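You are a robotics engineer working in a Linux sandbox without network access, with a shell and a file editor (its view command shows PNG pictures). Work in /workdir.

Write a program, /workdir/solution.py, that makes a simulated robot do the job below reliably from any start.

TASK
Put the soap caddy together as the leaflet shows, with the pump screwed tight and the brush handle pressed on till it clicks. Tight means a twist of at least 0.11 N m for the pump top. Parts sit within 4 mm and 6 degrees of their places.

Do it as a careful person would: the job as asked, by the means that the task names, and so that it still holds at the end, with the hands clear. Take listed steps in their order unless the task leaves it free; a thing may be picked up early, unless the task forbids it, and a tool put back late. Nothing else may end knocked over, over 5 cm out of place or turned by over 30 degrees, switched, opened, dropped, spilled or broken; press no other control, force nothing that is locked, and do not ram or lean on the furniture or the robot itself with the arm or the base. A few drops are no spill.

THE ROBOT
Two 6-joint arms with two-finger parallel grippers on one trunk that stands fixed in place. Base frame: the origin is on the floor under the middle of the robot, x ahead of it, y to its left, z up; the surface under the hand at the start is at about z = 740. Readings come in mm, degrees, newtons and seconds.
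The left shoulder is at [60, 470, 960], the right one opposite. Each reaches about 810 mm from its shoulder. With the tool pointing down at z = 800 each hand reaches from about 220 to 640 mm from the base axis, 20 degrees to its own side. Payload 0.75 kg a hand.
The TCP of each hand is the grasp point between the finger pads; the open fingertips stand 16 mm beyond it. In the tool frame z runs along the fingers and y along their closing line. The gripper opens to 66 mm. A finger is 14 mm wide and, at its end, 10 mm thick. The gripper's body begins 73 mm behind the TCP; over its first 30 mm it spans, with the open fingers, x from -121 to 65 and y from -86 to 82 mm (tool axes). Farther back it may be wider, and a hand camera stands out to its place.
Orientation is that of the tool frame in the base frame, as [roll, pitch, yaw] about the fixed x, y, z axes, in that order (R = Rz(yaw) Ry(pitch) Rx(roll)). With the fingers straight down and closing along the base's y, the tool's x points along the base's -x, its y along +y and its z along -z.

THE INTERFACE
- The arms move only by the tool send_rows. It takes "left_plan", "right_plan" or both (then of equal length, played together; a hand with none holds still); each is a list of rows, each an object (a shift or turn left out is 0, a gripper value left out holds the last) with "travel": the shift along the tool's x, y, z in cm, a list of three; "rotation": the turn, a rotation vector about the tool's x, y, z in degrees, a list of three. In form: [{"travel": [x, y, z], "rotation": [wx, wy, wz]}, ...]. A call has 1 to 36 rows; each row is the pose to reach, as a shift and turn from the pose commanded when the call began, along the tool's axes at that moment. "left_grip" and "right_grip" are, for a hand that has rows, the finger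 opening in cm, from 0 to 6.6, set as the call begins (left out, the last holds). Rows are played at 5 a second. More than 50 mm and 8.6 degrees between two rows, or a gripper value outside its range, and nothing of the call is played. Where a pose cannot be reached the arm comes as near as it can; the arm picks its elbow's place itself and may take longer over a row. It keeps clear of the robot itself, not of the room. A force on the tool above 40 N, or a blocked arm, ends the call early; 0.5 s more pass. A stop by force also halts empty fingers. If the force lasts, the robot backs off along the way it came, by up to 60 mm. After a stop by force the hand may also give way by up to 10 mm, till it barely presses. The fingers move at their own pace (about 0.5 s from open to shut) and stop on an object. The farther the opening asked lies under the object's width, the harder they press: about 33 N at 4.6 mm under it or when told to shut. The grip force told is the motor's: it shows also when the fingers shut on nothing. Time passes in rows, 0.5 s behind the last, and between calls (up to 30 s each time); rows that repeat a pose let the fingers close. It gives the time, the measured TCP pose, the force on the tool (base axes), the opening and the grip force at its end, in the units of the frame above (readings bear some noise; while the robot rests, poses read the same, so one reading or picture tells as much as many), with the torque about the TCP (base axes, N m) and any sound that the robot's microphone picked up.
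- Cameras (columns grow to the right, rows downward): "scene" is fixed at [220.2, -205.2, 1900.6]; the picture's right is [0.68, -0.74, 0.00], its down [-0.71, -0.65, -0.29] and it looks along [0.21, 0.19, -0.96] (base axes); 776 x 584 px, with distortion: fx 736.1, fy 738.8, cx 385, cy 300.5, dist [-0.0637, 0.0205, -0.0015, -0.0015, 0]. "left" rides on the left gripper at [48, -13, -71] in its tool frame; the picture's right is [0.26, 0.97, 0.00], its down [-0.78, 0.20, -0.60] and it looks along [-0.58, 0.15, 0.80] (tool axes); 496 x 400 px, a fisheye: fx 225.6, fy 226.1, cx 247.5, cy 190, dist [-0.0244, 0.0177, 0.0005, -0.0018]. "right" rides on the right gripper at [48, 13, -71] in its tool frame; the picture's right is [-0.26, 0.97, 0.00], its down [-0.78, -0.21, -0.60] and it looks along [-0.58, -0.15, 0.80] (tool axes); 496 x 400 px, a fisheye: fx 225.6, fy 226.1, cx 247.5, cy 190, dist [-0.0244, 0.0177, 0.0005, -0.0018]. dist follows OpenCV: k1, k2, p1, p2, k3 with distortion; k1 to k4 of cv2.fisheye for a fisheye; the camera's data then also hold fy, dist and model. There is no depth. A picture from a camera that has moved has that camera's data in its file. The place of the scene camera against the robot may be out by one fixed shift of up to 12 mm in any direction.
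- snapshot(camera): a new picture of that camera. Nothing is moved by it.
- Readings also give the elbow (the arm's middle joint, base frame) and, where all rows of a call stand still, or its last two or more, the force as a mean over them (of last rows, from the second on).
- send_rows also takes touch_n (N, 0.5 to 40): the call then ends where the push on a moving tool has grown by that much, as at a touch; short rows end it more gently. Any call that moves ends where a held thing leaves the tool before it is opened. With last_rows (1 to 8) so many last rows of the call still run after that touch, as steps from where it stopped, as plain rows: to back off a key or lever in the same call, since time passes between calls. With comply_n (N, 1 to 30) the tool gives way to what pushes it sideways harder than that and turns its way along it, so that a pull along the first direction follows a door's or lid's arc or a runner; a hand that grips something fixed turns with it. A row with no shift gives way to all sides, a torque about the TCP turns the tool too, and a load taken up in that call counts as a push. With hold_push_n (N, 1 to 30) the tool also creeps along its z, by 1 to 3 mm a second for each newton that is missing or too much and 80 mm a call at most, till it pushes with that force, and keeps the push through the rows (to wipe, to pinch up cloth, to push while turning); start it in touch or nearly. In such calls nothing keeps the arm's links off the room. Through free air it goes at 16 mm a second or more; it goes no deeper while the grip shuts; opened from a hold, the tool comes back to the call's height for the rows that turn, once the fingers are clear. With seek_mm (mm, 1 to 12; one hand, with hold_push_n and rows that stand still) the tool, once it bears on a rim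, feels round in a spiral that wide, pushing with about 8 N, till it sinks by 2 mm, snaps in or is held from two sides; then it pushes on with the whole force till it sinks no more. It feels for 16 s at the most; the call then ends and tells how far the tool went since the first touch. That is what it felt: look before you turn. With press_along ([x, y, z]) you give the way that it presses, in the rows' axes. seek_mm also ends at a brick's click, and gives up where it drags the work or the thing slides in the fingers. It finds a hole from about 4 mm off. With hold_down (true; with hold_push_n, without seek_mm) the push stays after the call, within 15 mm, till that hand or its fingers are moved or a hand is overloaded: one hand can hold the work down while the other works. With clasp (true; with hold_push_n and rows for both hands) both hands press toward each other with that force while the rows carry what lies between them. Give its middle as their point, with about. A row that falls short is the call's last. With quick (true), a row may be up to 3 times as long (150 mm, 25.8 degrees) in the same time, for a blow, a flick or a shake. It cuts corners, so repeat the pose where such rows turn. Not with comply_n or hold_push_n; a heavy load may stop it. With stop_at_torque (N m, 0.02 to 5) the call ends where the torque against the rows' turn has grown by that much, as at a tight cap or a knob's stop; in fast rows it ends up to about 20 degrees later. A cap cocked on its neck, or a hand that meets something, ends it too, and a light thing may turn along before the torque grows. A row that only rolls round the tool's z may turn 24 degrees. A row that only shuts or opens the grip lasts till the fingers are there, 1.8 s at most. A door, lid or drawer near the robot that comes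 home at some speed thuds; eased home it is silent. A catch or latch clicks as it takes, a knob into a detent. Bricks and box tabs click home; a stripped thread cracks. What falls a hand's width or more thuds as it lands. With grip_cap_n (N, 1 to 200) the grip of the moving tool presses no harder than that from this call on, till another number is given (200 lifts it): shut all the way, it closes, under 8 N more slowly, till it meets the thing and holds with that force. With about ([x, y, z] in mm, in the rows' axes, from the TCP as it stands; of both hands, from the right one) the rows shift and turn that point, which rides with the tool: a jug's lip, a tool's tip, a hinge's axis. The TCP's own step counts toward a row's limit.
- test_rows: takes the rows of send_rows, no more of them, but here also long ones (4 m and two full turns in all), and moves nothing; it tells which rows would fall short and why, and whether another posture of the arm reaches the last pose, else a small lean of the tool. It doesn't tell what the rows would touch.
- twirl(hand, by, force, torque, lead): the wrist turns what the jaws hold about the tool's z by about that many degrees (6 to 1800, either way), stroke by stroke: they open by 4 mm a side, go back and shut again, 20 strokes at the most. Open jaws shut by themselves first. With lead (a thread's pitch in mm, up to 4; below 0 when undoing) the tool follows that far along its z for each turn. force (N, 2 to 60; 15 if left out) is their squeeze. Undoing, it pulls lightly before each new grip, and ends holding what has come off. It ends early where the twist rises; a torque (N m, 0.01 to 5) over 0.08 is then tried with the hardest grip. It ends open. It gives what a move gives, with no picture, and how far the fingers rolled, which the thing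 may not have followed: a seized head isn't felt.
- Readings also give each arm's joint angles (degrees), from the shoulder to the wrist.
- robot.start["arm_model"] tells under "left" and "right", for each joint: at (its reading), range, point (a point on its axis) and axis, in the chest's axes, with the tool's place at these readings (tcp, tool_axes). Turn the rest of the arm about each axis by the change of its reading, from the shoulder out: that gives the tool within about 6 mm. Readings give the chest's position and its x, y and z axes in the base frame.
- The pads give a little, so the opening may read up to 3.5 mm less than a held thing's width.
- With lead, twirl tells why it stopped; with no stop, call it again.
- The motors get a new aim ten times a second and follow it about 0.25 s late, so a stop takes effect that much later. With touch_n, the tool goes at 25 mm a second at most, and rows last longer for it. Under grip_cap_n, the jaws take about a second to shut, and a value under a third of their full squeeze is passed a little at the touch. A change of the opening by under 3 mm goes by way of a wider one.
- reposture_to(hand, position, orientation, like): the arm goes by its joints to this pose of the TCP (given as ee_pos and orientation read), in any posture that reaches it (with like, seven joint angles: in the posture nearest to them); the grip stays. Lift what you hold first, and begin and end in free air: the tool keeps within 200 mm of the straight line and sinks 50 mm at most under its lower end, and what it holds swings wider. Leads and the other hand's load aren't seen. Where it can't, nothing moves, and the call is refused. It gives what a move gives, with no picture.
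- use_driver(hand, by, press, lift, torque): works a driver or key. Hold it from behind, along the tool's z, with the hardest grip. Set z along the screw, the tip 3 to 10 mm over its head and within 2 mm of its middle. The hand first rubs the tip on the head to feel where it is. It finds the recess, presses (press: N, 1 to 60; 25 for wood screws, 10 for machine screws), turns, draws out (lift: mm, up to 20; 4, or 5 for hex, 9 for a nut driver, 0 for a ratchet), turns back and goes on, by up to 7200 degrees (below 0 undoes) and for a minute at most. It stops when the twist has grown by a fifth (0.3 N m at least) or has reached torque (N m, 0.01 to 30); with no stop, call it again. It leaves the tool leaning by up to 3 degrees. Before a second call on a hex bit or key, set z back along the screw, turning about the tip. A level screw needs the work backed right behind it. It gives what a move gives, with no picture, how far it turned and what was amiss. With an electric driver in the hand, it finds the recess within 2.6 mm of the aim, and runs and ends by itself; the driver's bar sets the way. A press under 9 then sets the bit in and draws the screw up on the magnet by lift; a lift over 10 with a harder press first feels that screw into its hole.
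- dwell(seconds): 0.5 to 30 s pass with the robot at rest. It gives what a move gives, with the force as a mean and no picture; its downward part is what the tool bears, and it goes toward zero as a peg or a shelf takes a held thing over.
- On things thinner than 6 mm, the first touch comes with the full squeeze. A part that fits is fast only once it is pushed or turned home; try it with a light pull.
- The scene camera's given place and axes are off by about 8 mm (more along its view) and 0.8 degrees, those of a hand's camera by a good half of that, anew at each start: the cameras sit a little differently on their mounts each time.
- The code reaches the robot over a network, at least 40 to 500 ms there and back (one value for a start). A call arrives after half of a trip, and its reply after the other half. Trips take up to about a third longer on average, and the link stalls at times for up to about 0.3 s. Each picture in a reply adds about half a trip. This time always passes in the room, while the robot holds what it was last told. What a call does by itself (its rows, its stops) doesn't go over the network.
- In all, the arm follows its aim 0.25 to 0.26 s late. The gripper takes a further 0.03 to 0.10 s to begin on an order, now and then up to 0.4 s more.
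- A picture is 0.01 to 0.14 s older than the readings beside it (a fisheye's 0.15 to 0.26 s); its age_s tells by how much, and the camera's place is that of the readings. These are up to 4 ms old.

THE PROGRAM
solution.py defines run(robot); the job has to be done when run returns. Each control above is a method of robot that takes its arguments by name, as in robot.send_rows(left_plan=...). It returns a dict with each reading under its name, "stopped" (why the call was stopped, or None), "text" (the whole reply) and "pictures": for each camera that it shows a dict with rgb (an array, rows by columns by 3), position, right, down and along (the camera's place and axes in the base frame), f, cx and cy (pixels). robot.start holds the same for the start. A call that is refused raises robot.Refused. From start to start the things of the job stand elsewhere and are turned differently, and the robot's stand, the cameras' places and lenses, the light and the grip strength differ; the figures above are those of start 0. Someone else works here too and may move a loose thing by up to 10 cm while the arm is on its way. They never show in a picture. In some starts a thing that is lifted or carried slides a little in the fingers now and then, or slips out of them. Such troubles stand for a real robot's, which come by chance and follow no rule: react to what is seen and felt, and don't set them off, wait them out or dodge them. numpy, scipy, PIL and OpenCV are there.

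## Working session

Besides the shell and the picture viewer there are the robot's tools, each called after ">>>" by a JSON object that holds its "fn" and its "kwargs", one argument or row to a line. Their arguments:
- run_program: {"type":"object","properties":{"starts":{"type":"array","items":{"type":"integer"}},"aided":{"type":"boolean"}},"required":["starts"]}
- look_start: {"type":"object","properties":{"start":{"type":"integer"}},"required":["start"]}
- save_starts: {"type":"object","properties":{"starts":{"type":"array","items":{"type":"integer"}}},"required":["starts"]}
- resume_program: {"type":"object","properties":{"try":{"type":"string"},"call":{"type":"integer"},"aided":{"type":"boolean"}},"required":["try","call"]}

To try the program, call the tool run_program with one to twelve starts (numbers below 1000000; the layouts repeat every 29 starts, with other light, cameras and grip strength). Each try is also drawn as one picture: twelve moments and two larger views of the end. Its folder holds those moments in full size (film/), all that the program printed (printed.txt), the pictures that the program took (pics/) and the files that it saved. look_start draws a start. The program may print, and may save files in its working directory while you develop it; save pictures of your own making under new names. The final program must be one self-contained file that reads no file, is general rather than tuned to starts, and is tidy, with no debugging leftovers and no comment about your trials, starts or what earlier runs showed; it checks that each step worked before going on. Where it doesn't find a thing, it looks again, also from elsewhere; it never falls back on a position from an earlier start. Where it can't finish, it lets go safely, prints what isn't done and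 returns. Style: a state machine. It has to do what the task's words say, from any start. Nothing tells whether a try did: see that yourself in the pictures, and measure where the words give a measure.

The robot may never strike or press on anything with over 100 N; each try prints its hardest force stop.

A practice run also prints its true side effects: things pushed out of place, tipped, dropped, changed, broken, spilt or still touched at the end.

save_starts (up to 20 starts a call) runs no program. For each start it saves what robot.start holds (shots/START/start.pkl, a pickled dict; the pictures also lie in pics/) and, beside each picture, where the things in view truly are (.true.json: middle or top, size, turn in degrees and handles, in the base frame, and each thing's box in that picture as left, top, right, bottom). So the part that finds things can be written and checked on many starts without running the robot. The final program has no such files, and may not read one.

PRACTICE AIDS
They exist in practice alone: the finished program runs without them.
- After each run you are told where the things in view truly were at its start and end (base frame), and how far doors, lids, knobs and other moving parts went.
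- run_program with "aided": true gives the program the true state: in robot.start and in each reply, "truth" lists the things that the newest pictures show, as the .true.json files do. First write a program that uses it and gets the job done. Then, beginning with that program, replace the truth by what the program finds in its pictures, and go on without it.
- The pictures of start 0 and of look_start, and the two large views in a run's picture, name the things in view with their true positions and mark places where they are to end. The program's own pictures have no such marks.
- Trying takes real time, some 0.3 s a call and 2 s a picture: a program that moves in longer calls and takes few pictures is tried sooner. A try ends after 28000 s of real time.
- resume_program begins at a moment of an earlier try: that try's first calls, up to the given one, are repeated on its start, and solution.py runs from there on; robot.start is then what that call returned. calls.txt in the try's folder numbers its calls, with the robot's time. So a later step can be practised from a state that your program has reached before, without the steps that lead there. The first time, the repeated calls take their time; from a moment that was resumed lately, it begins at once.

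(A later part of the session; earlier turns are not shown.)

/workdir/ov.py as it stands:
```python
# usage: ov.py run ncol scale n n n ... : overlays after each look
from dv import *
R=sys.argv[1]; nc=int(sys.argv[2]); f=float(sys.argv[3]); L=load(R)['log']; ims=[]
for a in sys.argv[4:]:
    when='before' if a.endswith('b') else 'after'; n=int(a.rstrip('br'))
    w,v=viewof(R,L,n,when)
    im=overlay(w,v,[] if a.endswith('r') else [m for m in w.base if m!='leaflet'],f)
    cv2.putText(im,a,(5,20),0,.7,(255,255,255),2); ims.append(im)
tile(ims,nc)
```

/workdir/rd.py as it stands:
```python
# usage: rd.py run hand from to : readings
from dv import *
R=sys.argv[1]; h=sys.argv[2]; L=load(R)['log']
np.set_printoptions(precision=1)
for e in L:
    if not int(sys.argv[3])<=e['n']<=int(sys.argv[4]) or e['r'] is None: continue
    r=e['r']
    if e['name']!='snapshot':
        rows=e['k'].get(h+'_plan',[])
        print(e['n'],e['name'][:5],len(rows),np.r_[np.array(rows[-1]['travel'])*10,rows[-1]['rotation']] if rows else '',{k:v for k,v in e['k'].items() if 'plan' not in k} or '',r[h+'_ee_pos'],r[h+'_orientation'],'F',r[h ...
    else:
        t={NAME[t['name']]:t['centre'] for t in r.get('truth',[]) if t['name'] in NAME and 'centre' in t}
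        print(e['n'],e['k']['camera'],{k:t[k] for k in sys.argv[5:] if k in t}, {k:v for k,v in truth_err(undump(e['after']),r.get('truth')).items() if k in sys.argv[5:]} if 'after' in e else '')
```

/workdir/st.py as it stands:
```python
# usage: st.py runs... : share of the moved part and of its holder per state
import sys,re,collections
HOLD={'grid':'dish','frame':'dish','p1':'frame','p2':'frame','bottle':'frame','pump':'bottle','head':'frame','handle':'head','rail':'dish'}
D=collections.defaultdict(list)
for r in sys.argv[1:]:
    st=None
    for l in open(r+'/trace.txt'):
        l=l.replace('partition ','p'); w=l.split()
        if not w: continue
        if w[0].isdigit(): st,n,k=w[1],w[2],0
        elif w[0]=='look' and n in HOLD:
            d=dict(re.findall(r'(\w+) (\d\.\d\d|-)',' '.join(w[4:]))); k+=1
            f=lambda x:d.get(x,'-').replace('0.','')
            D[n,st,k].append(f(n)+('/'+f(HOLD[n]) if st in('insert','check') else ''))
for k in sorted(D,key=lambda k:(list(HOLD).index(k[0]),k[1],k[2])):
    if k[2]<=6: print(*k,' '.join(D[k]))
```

View /workdir/v/a.png

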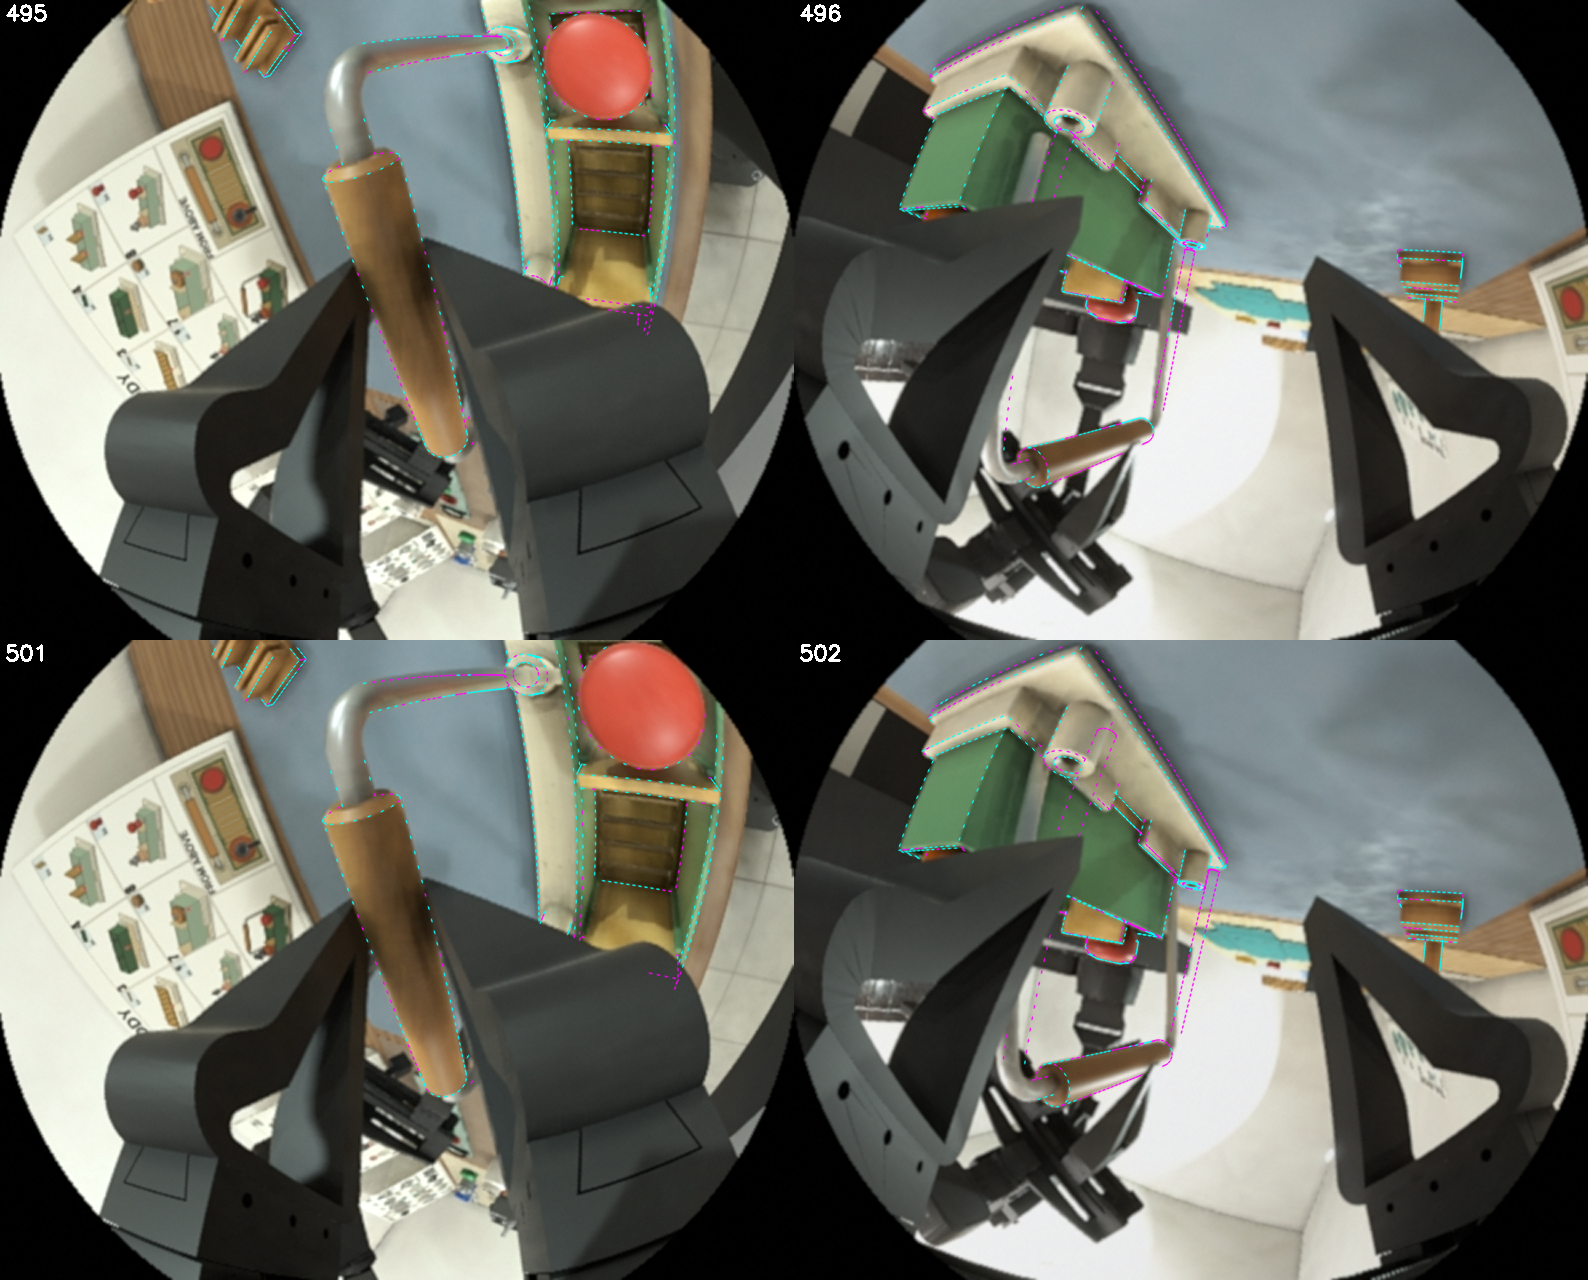

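```bash
cd /workdir; export OMP_NUM_THREADS=1; python rd.py 030_start22 left 60 77 grid dish | cut -c1-230; python ov.py 030_start22 2 1.6 $(awk '/press grid/{f=1} f&&/look/{print $2; if(++n==2) exit}' runs/030_start22/trace.txt)
```

```text
60 left {'grid': [297.0, -14.0, 770.0], 'dish': [309.0, -14.0, 758.0]} {'dish': array([-4.8, -5.4, -0.1]), 'grid': array([-4.6, -5.9,  5.8])}
61 right {'grid': [297.0, -14.0, 770.0], 'dish': [309.0, -14.0, 758.0]} {'dish': array([-4.5, -5.9, -0.1]), 'grid': array([-4.8, -6.1,  5.6])}
62 send_ 8 [-0.5  1.   1.6 -0.4 -0.1 -0.1]  [297.1, -13.1, 797.2] [-178.9, -26.1, -92.0] F [0.8, -0.3, 2.3] q [ -59.1   36.7   92.2  -25.8   30.7 -127.4] 56.7  
63 send_ 8 [-0.7  0.7  0.5 -0.  -0.1 -0.1]  [294.8, -11.7, 795.4] [-179.2, -26.0, -91.5] F [0.0, -0.8, 1.0] q [ -59.3   36.6   92.8  -26.    30.4 -127.7] 56.7  
64 send_ 4 [ 1.2 -1.3  7.7  0.3  0.5  0.3]  [295.5, -12.2, 785.8] [-179.1, -25.9, -91.6] F [-2.6, 2.3, 1.0] q [ -59.3   37.9   92.6  -26.6   29.4 -126.8] 56.7  
65 send_ 3 [-7.3  1.3  9.8 -0.1 -0.4 -0.1]  [295.3, -13.3, 780.2] [-179.0, -26.2, -91.7] F [-1.7, 3.4, 7.4] q [ -59.3   38.6   92.6  -27.7   28.5 -125.7] 56.7  
66 send_ 5 [-5.4  3.9  3.  -0.8 -0.8 -0.1]  [295.3, -13.5, 780.0] [-179.0, -26.2, -91.4] F [-0.2, 1.6, 11.1] q [ -59.4   38.7   92.6  -27.5   28.3 -126.2] 56.7  
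67 left {'grid': [295.0, -14.0, 754.0], 'dish': [309.0, -14.0, 758.0]} {'dish': array([-4.8, -6. , -0.1]), 'grid': array([-4.6, -7.9,  4.3])}
68 right {'grid': [295.0, -14.0, 754.0], 'dish': [309.0, -14.0, 758.0]} {'dish': array([-4.6, -5.9, -0.1]), 'grid': array([-4.6, -7.9,  4.2])}
69 send_ 7 [-10.9   4.1   8.5  -0.7  -1.4  -0.5]  [295.3, -13.7, 778.7] [-178.9, -26.3, -91.2] F [-0.9, 0.3, 16.8] q [ -59.4   38.8   92.7  -27.6   27.9 -126.3] 56.7  
70 left {'grid': [295.0, -14.0, 754.0], 'dish': [309.0, -14.0, 758.0]} {'dish': array([-4.8, -5.9, -0.1]), 'grid': array([-4.7, -8.3,  3.4])}
71 right {'grid': [295.0, -14.0, 754.0], 'dish': [309.0, -14.0, 758.0]} {'dish': array([-4.7, -5.9, -0.1]), 'grid': array([-4.6, -8.3,  3.5])}
72 send_ 1 [ 23.9  -8.  -20.7   2.    3.3   0.5]  [295.5, -13.6, 779.0] [-179.0, -26.3, -91.2] F [0.0, 0.4, 0.5] q [ -59.4   38.8   92.7  -27.7   28.1 -126.2] 56.7  
73 send_ 1 [ 0.  -0.2 -0.3 -0.1 -0.  -0. ]  [295.6, -13.5, 779.0] [-179.1, -26.4, -91.1] F [1.2, -0.1, 0.5] q [ -59.3   38.8   92.7  -28.    28.  -125.9] 56.7  
74 send_ 1 [0. 0. 0. 0. 0. 0.] {'left_grip': 6.6} [295.8, -13.3, 779.0] [-178.9, -26.3, -91.3] F [-0.2, 0.0, -0.7] q [ -59.3   38.7   92.8  -27.7   28.  -126. ] 66.0  
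75 send_ 9 [  1.   -0.5 -59.3   0.1   0.2   0.1]  [294.0, 10.3, 827.1] [-178.8, -26.2, -91.3] F [1.2, -4.3, -2.0] q [ -58.    29.9   98.   -25.3   31.7 -127.7] 66.0  
76 left {'grid': [295.0, -14.0, 754.0], 'dish': [309.0, -14.0, 758.0]} {'dish': array([-4.6, -5.5, -0.1]), 'grid': array([-4.5, -7.2,  5. ])}
77 right {'grid': [295.0, -14.0, 754.0], 'dish': [309.0, -14.0, 758.0]} {'dish': array([-4.7, -5.6, -0.1]), 'grid': array([-4.6, -6.6,  4.5])}
```

View /workdir/v/a.png

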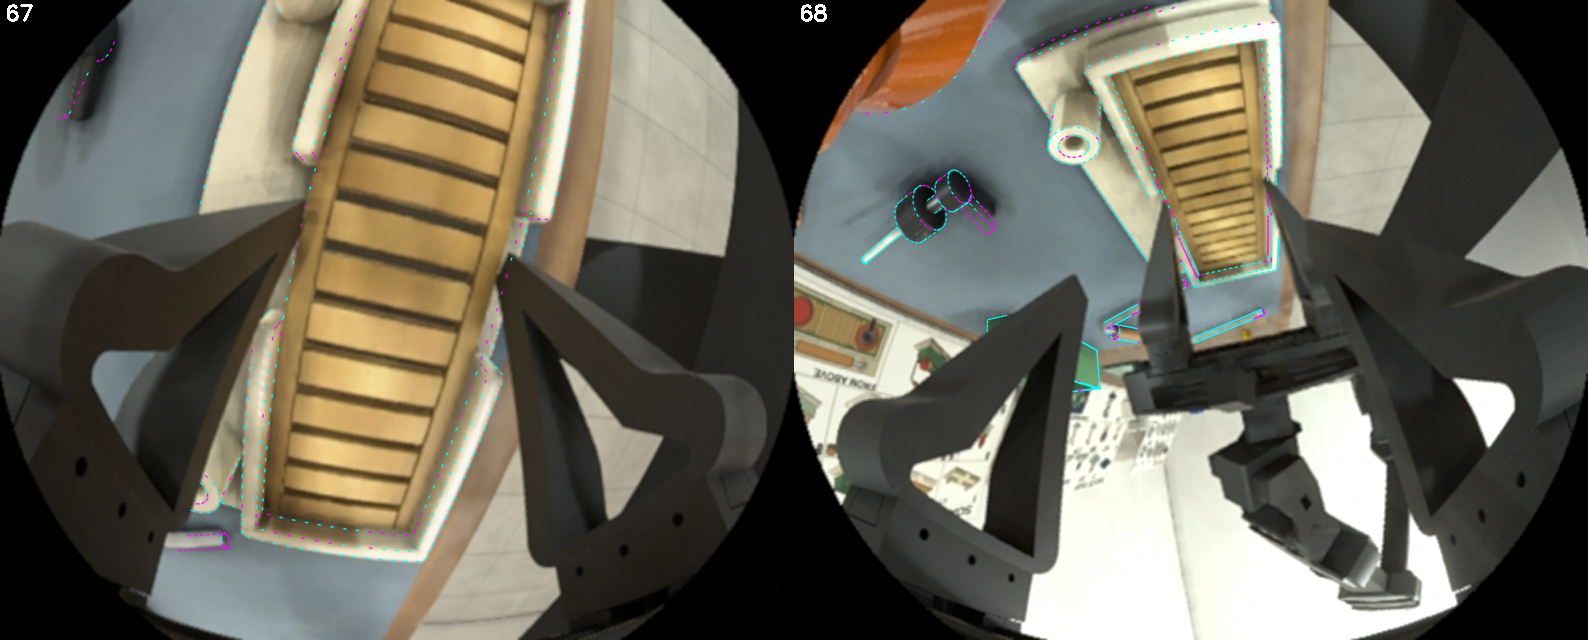

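```bash
cd /workdir; export OMP_NUM_THREADS=1; python rd.py 030_start22 left 40 61 grid | grep -v send_ | cut -c1-230; awk '/40 approach grid/{f=1} f' runs/030_start22/trace.txt | grep -v arrive | head -32 | cut -c1-100;  python ov.py 030_start22 2 1.6 52 56 57
```

```text
40 scene {'grid': [490.0, 23.0, 744.0]} 
43 left {'grid': [490.0, 23.0, 744.0]} {'grid': array([-4.3, -5.7,  0.6])}
45 left {'grid': [490.0, 23.0, 744.0]} {'grid': array([-4.4, -5.6,  0.7])}
47 left {'grid': [490.0, 23.0, 744.0]} {'grid': array([-4.3, -5.6,  0.6])}
52 left {'grid': [488.0, 26.0, 776.0]} {'grid': array([-4.2, -6.2, -0.1])}
56 left {'grid': [293.0, -8.0, 807.0]} {'grid': array([-4.4, -5.2, -0.4])}
57 right {'grid': [293.0, -8.0, 807.0]} {'grid': array([-3.9, -5.2, -0.1])}
60 left {'grid': [297.0, -14.0, 770.0]} {'grid': array([-4.6, -5.9,  5.8])}
61 right {'grid': [297.0, -14.0, 770.0]} {'grid': array([-4.8, -6.1,  5.6])}
40 approach grid t=133 real=209 left cost 3.3 z [ 0.4  0.  -0.9] at [-6.7  0.  17.7] w 57.8 to dish 
   look 43 left 1.2s grid 0.98/2 dish 0.79/2 frame 0.90/11 pump 0.81/9 stand 0.93/3 rail 0.96/12 p1 
   look 45 left 0.9s grid 0.99/1 dish 0.84/1 stand 0.92/0 frame 0.97/2 pump 0.89/1
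   look 47 left 0.8s grid 1.00/0 dish 0.75/1 stand 0.88/0 pump 0.78/0 frame 0.96/0
47 grip grid t=155 real=229
  width 57.0 of 57.8 [ 0.2 -0.6  1.1 -0.   0.1  0.1]
50 lift grid t=161 real=235
   look 52 left 0.6s grid 0.99/0 dish 0.79/1 stand 0.89/1 frame 0.96/1 pump 0.80/1
  slid [-0.6  0.2  0.3 -0.3  0.   0.1] sunk 11.18640257946711 10.506764247113313
52 carry grid t=164 real=241
54 watch grid t=175 real=259
55 insert grid t=183 real=271
   look 56 left 0.8s grid 0.97/1 dish 0.97/4 pump 0.76/8 rail 0.96/2
   look 57 right 1.2s dish 0.90/4 grid 0.95/3 pump 0.84/2 rail 0.97/1 bottle 0.93/2
   look 60 left 0.7s dish 0.98/3 grid 0.50/3 pump 0.67/0
   look 61 right 0.7s dish 0.91/1 grid 0.70/3 pump 0.85/1 rail 0.93/3
  hover [ 0.5  1.6 21.8  0.5 -0.2  0.1] [0.3 0.2 0.3 0.4 0.1 0.2]
  settled [-0.1 -0.5 20.2 -0.1 -0.2  0.1]
  entered [ 0.4 -0.1 10.5 -0.  -0.1 -0. ]
65 press grid t=199 real=305
   look 67 left 0.3s dish 0.99/3 grid 0.86/6
   look 68 right 0.6s dish 0.91/1 grid 0.74/1 pump 0.82/0 rail 0.89/0
  pressed [ 2.2 -0.1  4.3  0.1 -0.6 -0.1] [-0.2, 1.6, 11.1] 0
   look 70 left 0.4s dish 0.99/0 grid 0.85/1
   look 71 right 0.8s dish 0.91/0 grid 0.69/0 pump 0.83/0 rail 0.94/0
  pressed [ 2.6  0.   3.6  0.2 -0.2 -0.1] [-0.9, 0.3, 16.8] 0
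71 release grid t=204 real=321
75 check grid t=212 real=330
   look 76 left 0.7s dish 0.95/1 grid 0.78/4 rail 0.99/5 pump 0.75/1
   look 77 right 0.9s dish 0.93/0 grid 0.66/5 pump 0.84/1 rail 0.93/1
  placed grid [ 1.3 -0.   4.7 -0.6 -0.2 -0.2]
77 choose grid t=212 real=334
```

```bash
cd /workdir; export OMP_NUM_THREADS=1; python st.py runs/030_start3 runs/030_start7 runs/030_start22 | grep -E 'lift|insert|press|check' | cut -c1-120
```

```text
grid check 1 93/99 1.00/91 92/99 78/95 95/99
grid check 2 80/92 92/81 66/93 97/86
grid insert 1 89/- 98/91 94/96 97/97 99/96
grid insert 2 1.00/90 1.00/80 95/90 1.00/87
grid insert 3 87/98 98/99 50/98 98/99
grid insert 4 97/89 93/74 70/91 85/81
grid lift 1 99 98 1.00 99 99
grid press 1 94 87 86 94
grid press 2 67 96 74 94
grid press 3 85
grid press 4 69
frame check 1 97/99 96/1.00 97/99
frame check 2 93/90 98/76 1.00/79
frame insert 1 96/93 97/98 93/99
frame insert 2 98/90 1.00/86 1.00/86
frame insert 3 95/1.00 97/- 96/-
frame insert 4 94/85 93/80 98/80
frame insert 5 94/95
frame insert 6 97/80
frame lift 1 99 99 98
frame press 1 96 96 94
frame press 2 89 93 98
p1 check 1 92/99 96/95
p1 check 2 91/97 98/89
p1 insert 1 98/88 94/97 91/96
p1 insert 2 1.00/98 80/98 99/88
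p1 insert 3 98/85 91/97 93/95
p1 insert 4 97/99 72/99 96/93
p1 lift 1 91 1.00 84 92 93
p1 press 1 - 87 88
p1 press 2 98 62 94
p1 press 3 -
p1 press 4 97
p2 check 1 94/97 1.00/94
p2 check 2 1.00/96 97/90
p2 insert 1 98/81 91/96
p2 insert 2 1.00/96 97/88
p2 insert 3 98/78 93/93
p2 insert 4 97/97 95/91
p2 lift 1 91 96
p2 press 1 92 90
p2 press 2 94 94
bottle check 1 76/90 82/89
bottle check 2 78/84 83/89
bottle insert 1 78/99 82/96
bottle insert 2 89/88 69/95
bottle insert 3 76/97 85/95
bottle insert 4 81/85 79/95
bottle lift 1 78 72
bottle press 1 68 77
bottle press 2 82 85
pump check 1 35/- 95/76 84/- 81/76
pump check 2 83/75 79/72
pump insert 1 67/- 93/- 57/80 79/85 97/- 83/85
pump insert 2 50/85 52/90 83/86 82/72
pump insert 3 65/1.00 50/71 83/81 83/77
pump insert 4 41/84 -/- 84/82 85/75
pump insert 5 81/76 71/86 85/91
pump insert 6 66/84 72/85 80/78
pump lift 1 95 73 90 94 96
pump press 1 84 83
pump press 2 78 79
head check 1 91/87
head check 2 -/84
head insert 1 94/93
head insert 2 92/85
head insert 3 95/85
head insert 4 90/84
head lift 1 96
head press 1 66
head press 2 -
handle check 1 91/86
handle check 2 88/-
handle insert 1 90/82
handle insert 2 96/-
handle insert 3 92/88
handle insert 4 80/-
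handle lift 1 95
handle press 1 81
handle press 2 83
rail insert 1 94/95 88/90 90/93 89/93 90/92 87/93 89/92 88/90 76/98 77/98
rail insert 2 54/79 52/72 43/74 46/73 47/72 42/72 45/71 44/72 38/79 41/84
rail insert 3 94/97 80/94 82/95 78/95 81/94 87/95 86/96 86/96 83/95 83/96
rail insert 4 46/76 47/79 44/77 45/78 48/79 45/78 47/77 47/79 57/75 54/81
rail insert 5 94/98
rail insert 6 50/79
rail lift 1 98 92 88
rail press 1 89 89 87 89 88 87 88 87 93 93
rail press 2 52 56 52 48 54 49 56 54 60 57
rail press 3 88 88 88 88 87 88 86 85 95 93
rail press 4 44 47 47 46 48 49 49 48 64 60
```

```bash
cd /workdir; export OMP_NUM_THREADS=1; awk '/^314 approach/{f=1} /^339 seek/{f=0} f' runs/030_start7/trace.txt | sed 's/np.float64//g' | cut -c1-150; python rd.py 030_start7 left 314 336 pump | grep -v send_; python ov.py 030_start7 3 1.3 325 328 329 332 333 320
```

```text
314 approach pump t=839 real=1336 left cost 1.8 z [ 0.9  0.2 -0.3] at [-5.9 -1.6 68.2] w 29.5 to bottle False
   look 316 left 0.4s pump 0.92/1 head 0.96/1 stand 0.97/2 dish 1.00/2
   look 318 left 0.5s pump 0.84/5 head 0.90/0 dish 0.90/2
   look 320 left 0.3s pump 0.77/4 head 0.83/2
320 grip pump t=856 real=1355
    arrive [-0.8 -0.5  0.2] [-0.3  1.1 -2.3 -1.6  2.4  0.9]
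  width 27.8 of 29.5 [-3.8 -0.8  1.5 -0.1 -0.3 -0.1]
323 lift pump t=864 real=1361
   look 325 left 0.2s pump 0.73/6 head 0.91/1
  slid [ 5.3  0.4  3.8  0.1 -4.  -0.5] sunk 25.852934598723508 24.933913891644988
325 carry pump t=866 real=1366
326 watch pump t=873 real=1376
327 insert pump t=881 real=1386
   look 328 left 1.1s pump 0.57/6 bottle 0.80/3 dish 0.79/2 frame 0.44/2 rail 0.76/3
   look 329 right 1.0s pump 0.52/7 bottle 0.90/2 frame 0.83/14 dish 0.84/4 rail 0.94/12 p1 0.98/5 p2 1.00/9 stand 0.96/5
   adopt pump [(0.57)] [0. 0. 0. 0. 0. 0.]
   adopt pump [(0.59), (0.52), (0.57), (0.56), (0.57), (0.62), (0.59)] [ 19.8   8.6  23.4   9.4 -26.    0. ]
    arrive [ 0.5  0.6 -2.1] [ 0.7  5.1 -4.   0.9  3.2  0.8]
   look 333 left 1.3s pump 0.50/1 bottle 0.71/0 frame 0.87/1 dish 0.98/7 p2 0.98/4 head 0.89/0 rail 0.99/1
   look 334 right 0.1s bottle - pump -
   adopt pump [(0.5)] [0. 0. 0. 0. 0. 0.]
   adopt pump [(0.5), (0.49), (0.56), (0.42), (0.47), (0.53), (0.44)] [0. 0. 0. 0. 0. 0.]
In insert: the pump isn't where it should be
334 recover pump t=902 real=1426
339 choose pump t=921 real=1450
314 scene {'pump': [304.0, -141.0, 756.0]} 
316 left {'pump': [304.0, -141.0, 756.0]} {'pump': array([-1.1,  1.6,  4.9])}
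318 left {'pump': [304.0, -141.0, 756.0]} {'pump': array([-1. ,  1.2,  4.6])}
320 left {'pump': [304.0, -141.0, 756.0]} {'pump': array([-0.8,  0.9,  4.5])}
325 left {'pump': [303.0, -143.0, 791.0]} {'pump': array([-0.7,  1.9,  2.8])}
328 left {'pump': [375.0, 147.0, 963.0]} {'pump': array([ 1.6, -0.6, -4.2])}
329 right {'pump': [375.0, 147.0, 963.0]} {'pump': array([ 1.6,  0.6, -3.3])}
333 left {'pump': [379.0, 153.0, 909.0]} {'pump': array([-2.6, -1.7, 12.3])}
334 right {'pump': [379.0, 153.0, 909.0]} {'pump': array([-2.6, -1.7, 12.3])}Traceback (most recent call last):
  File "/workdir/ov.py", line 6, in <module>
    w,v=viewof(R,L,n,when)
        ~~~~~~^^^^^^^^^^^^
  File "/workdir/dv.py", line 66, in viewof
    e=[e for e in L if e['n']==n][0]; c=e['k']['camera']; cam=dict(e['r']['pictures'][c]); cam['rgb']=cv2.imread(picfile(run,L,n))[...,::-1].copy()
                                        ~~~~~~^^^^^^^^^^
KeyError: 'camera'
```

View /workdir/v/a.png

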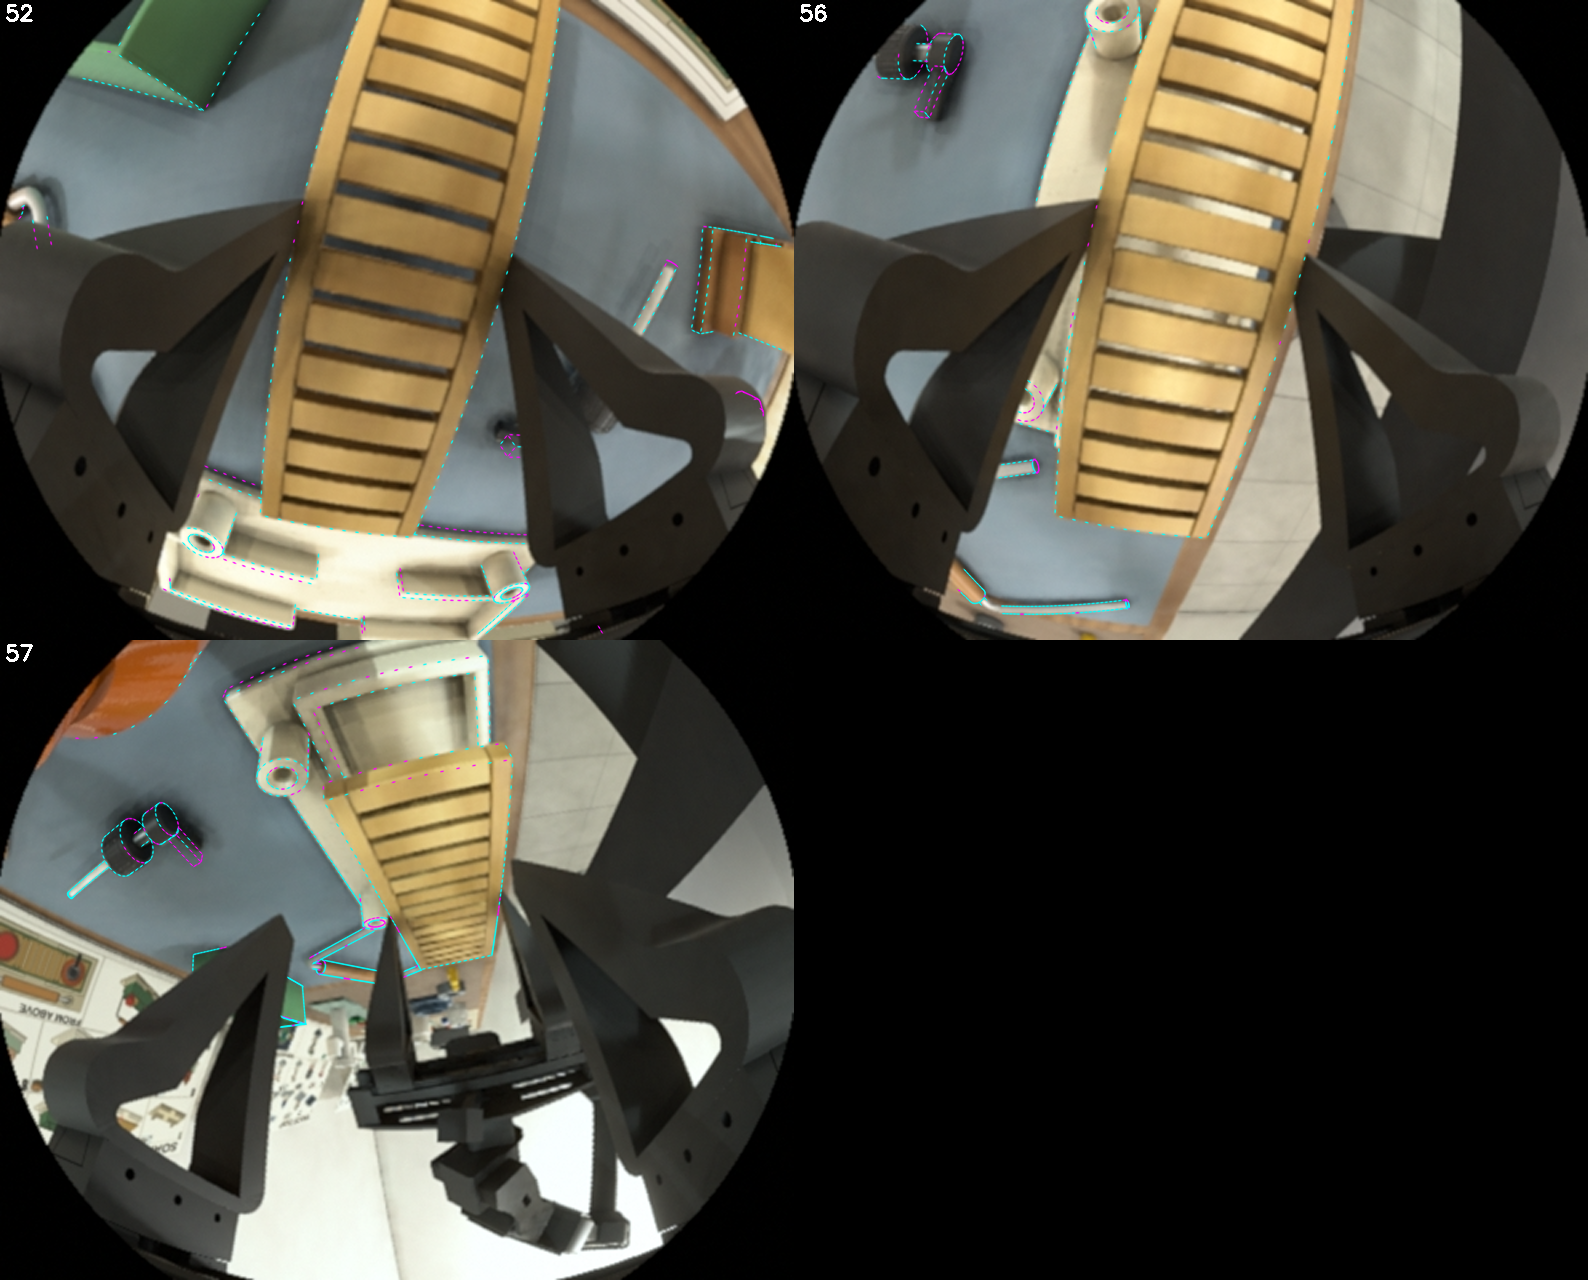

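```bash
cd /workdir; export OMP_NUM_THREADS=1; python ov.py 030_start7 3 1.3 320 325 328b 329b 333 334
```

```text
(no output)
```

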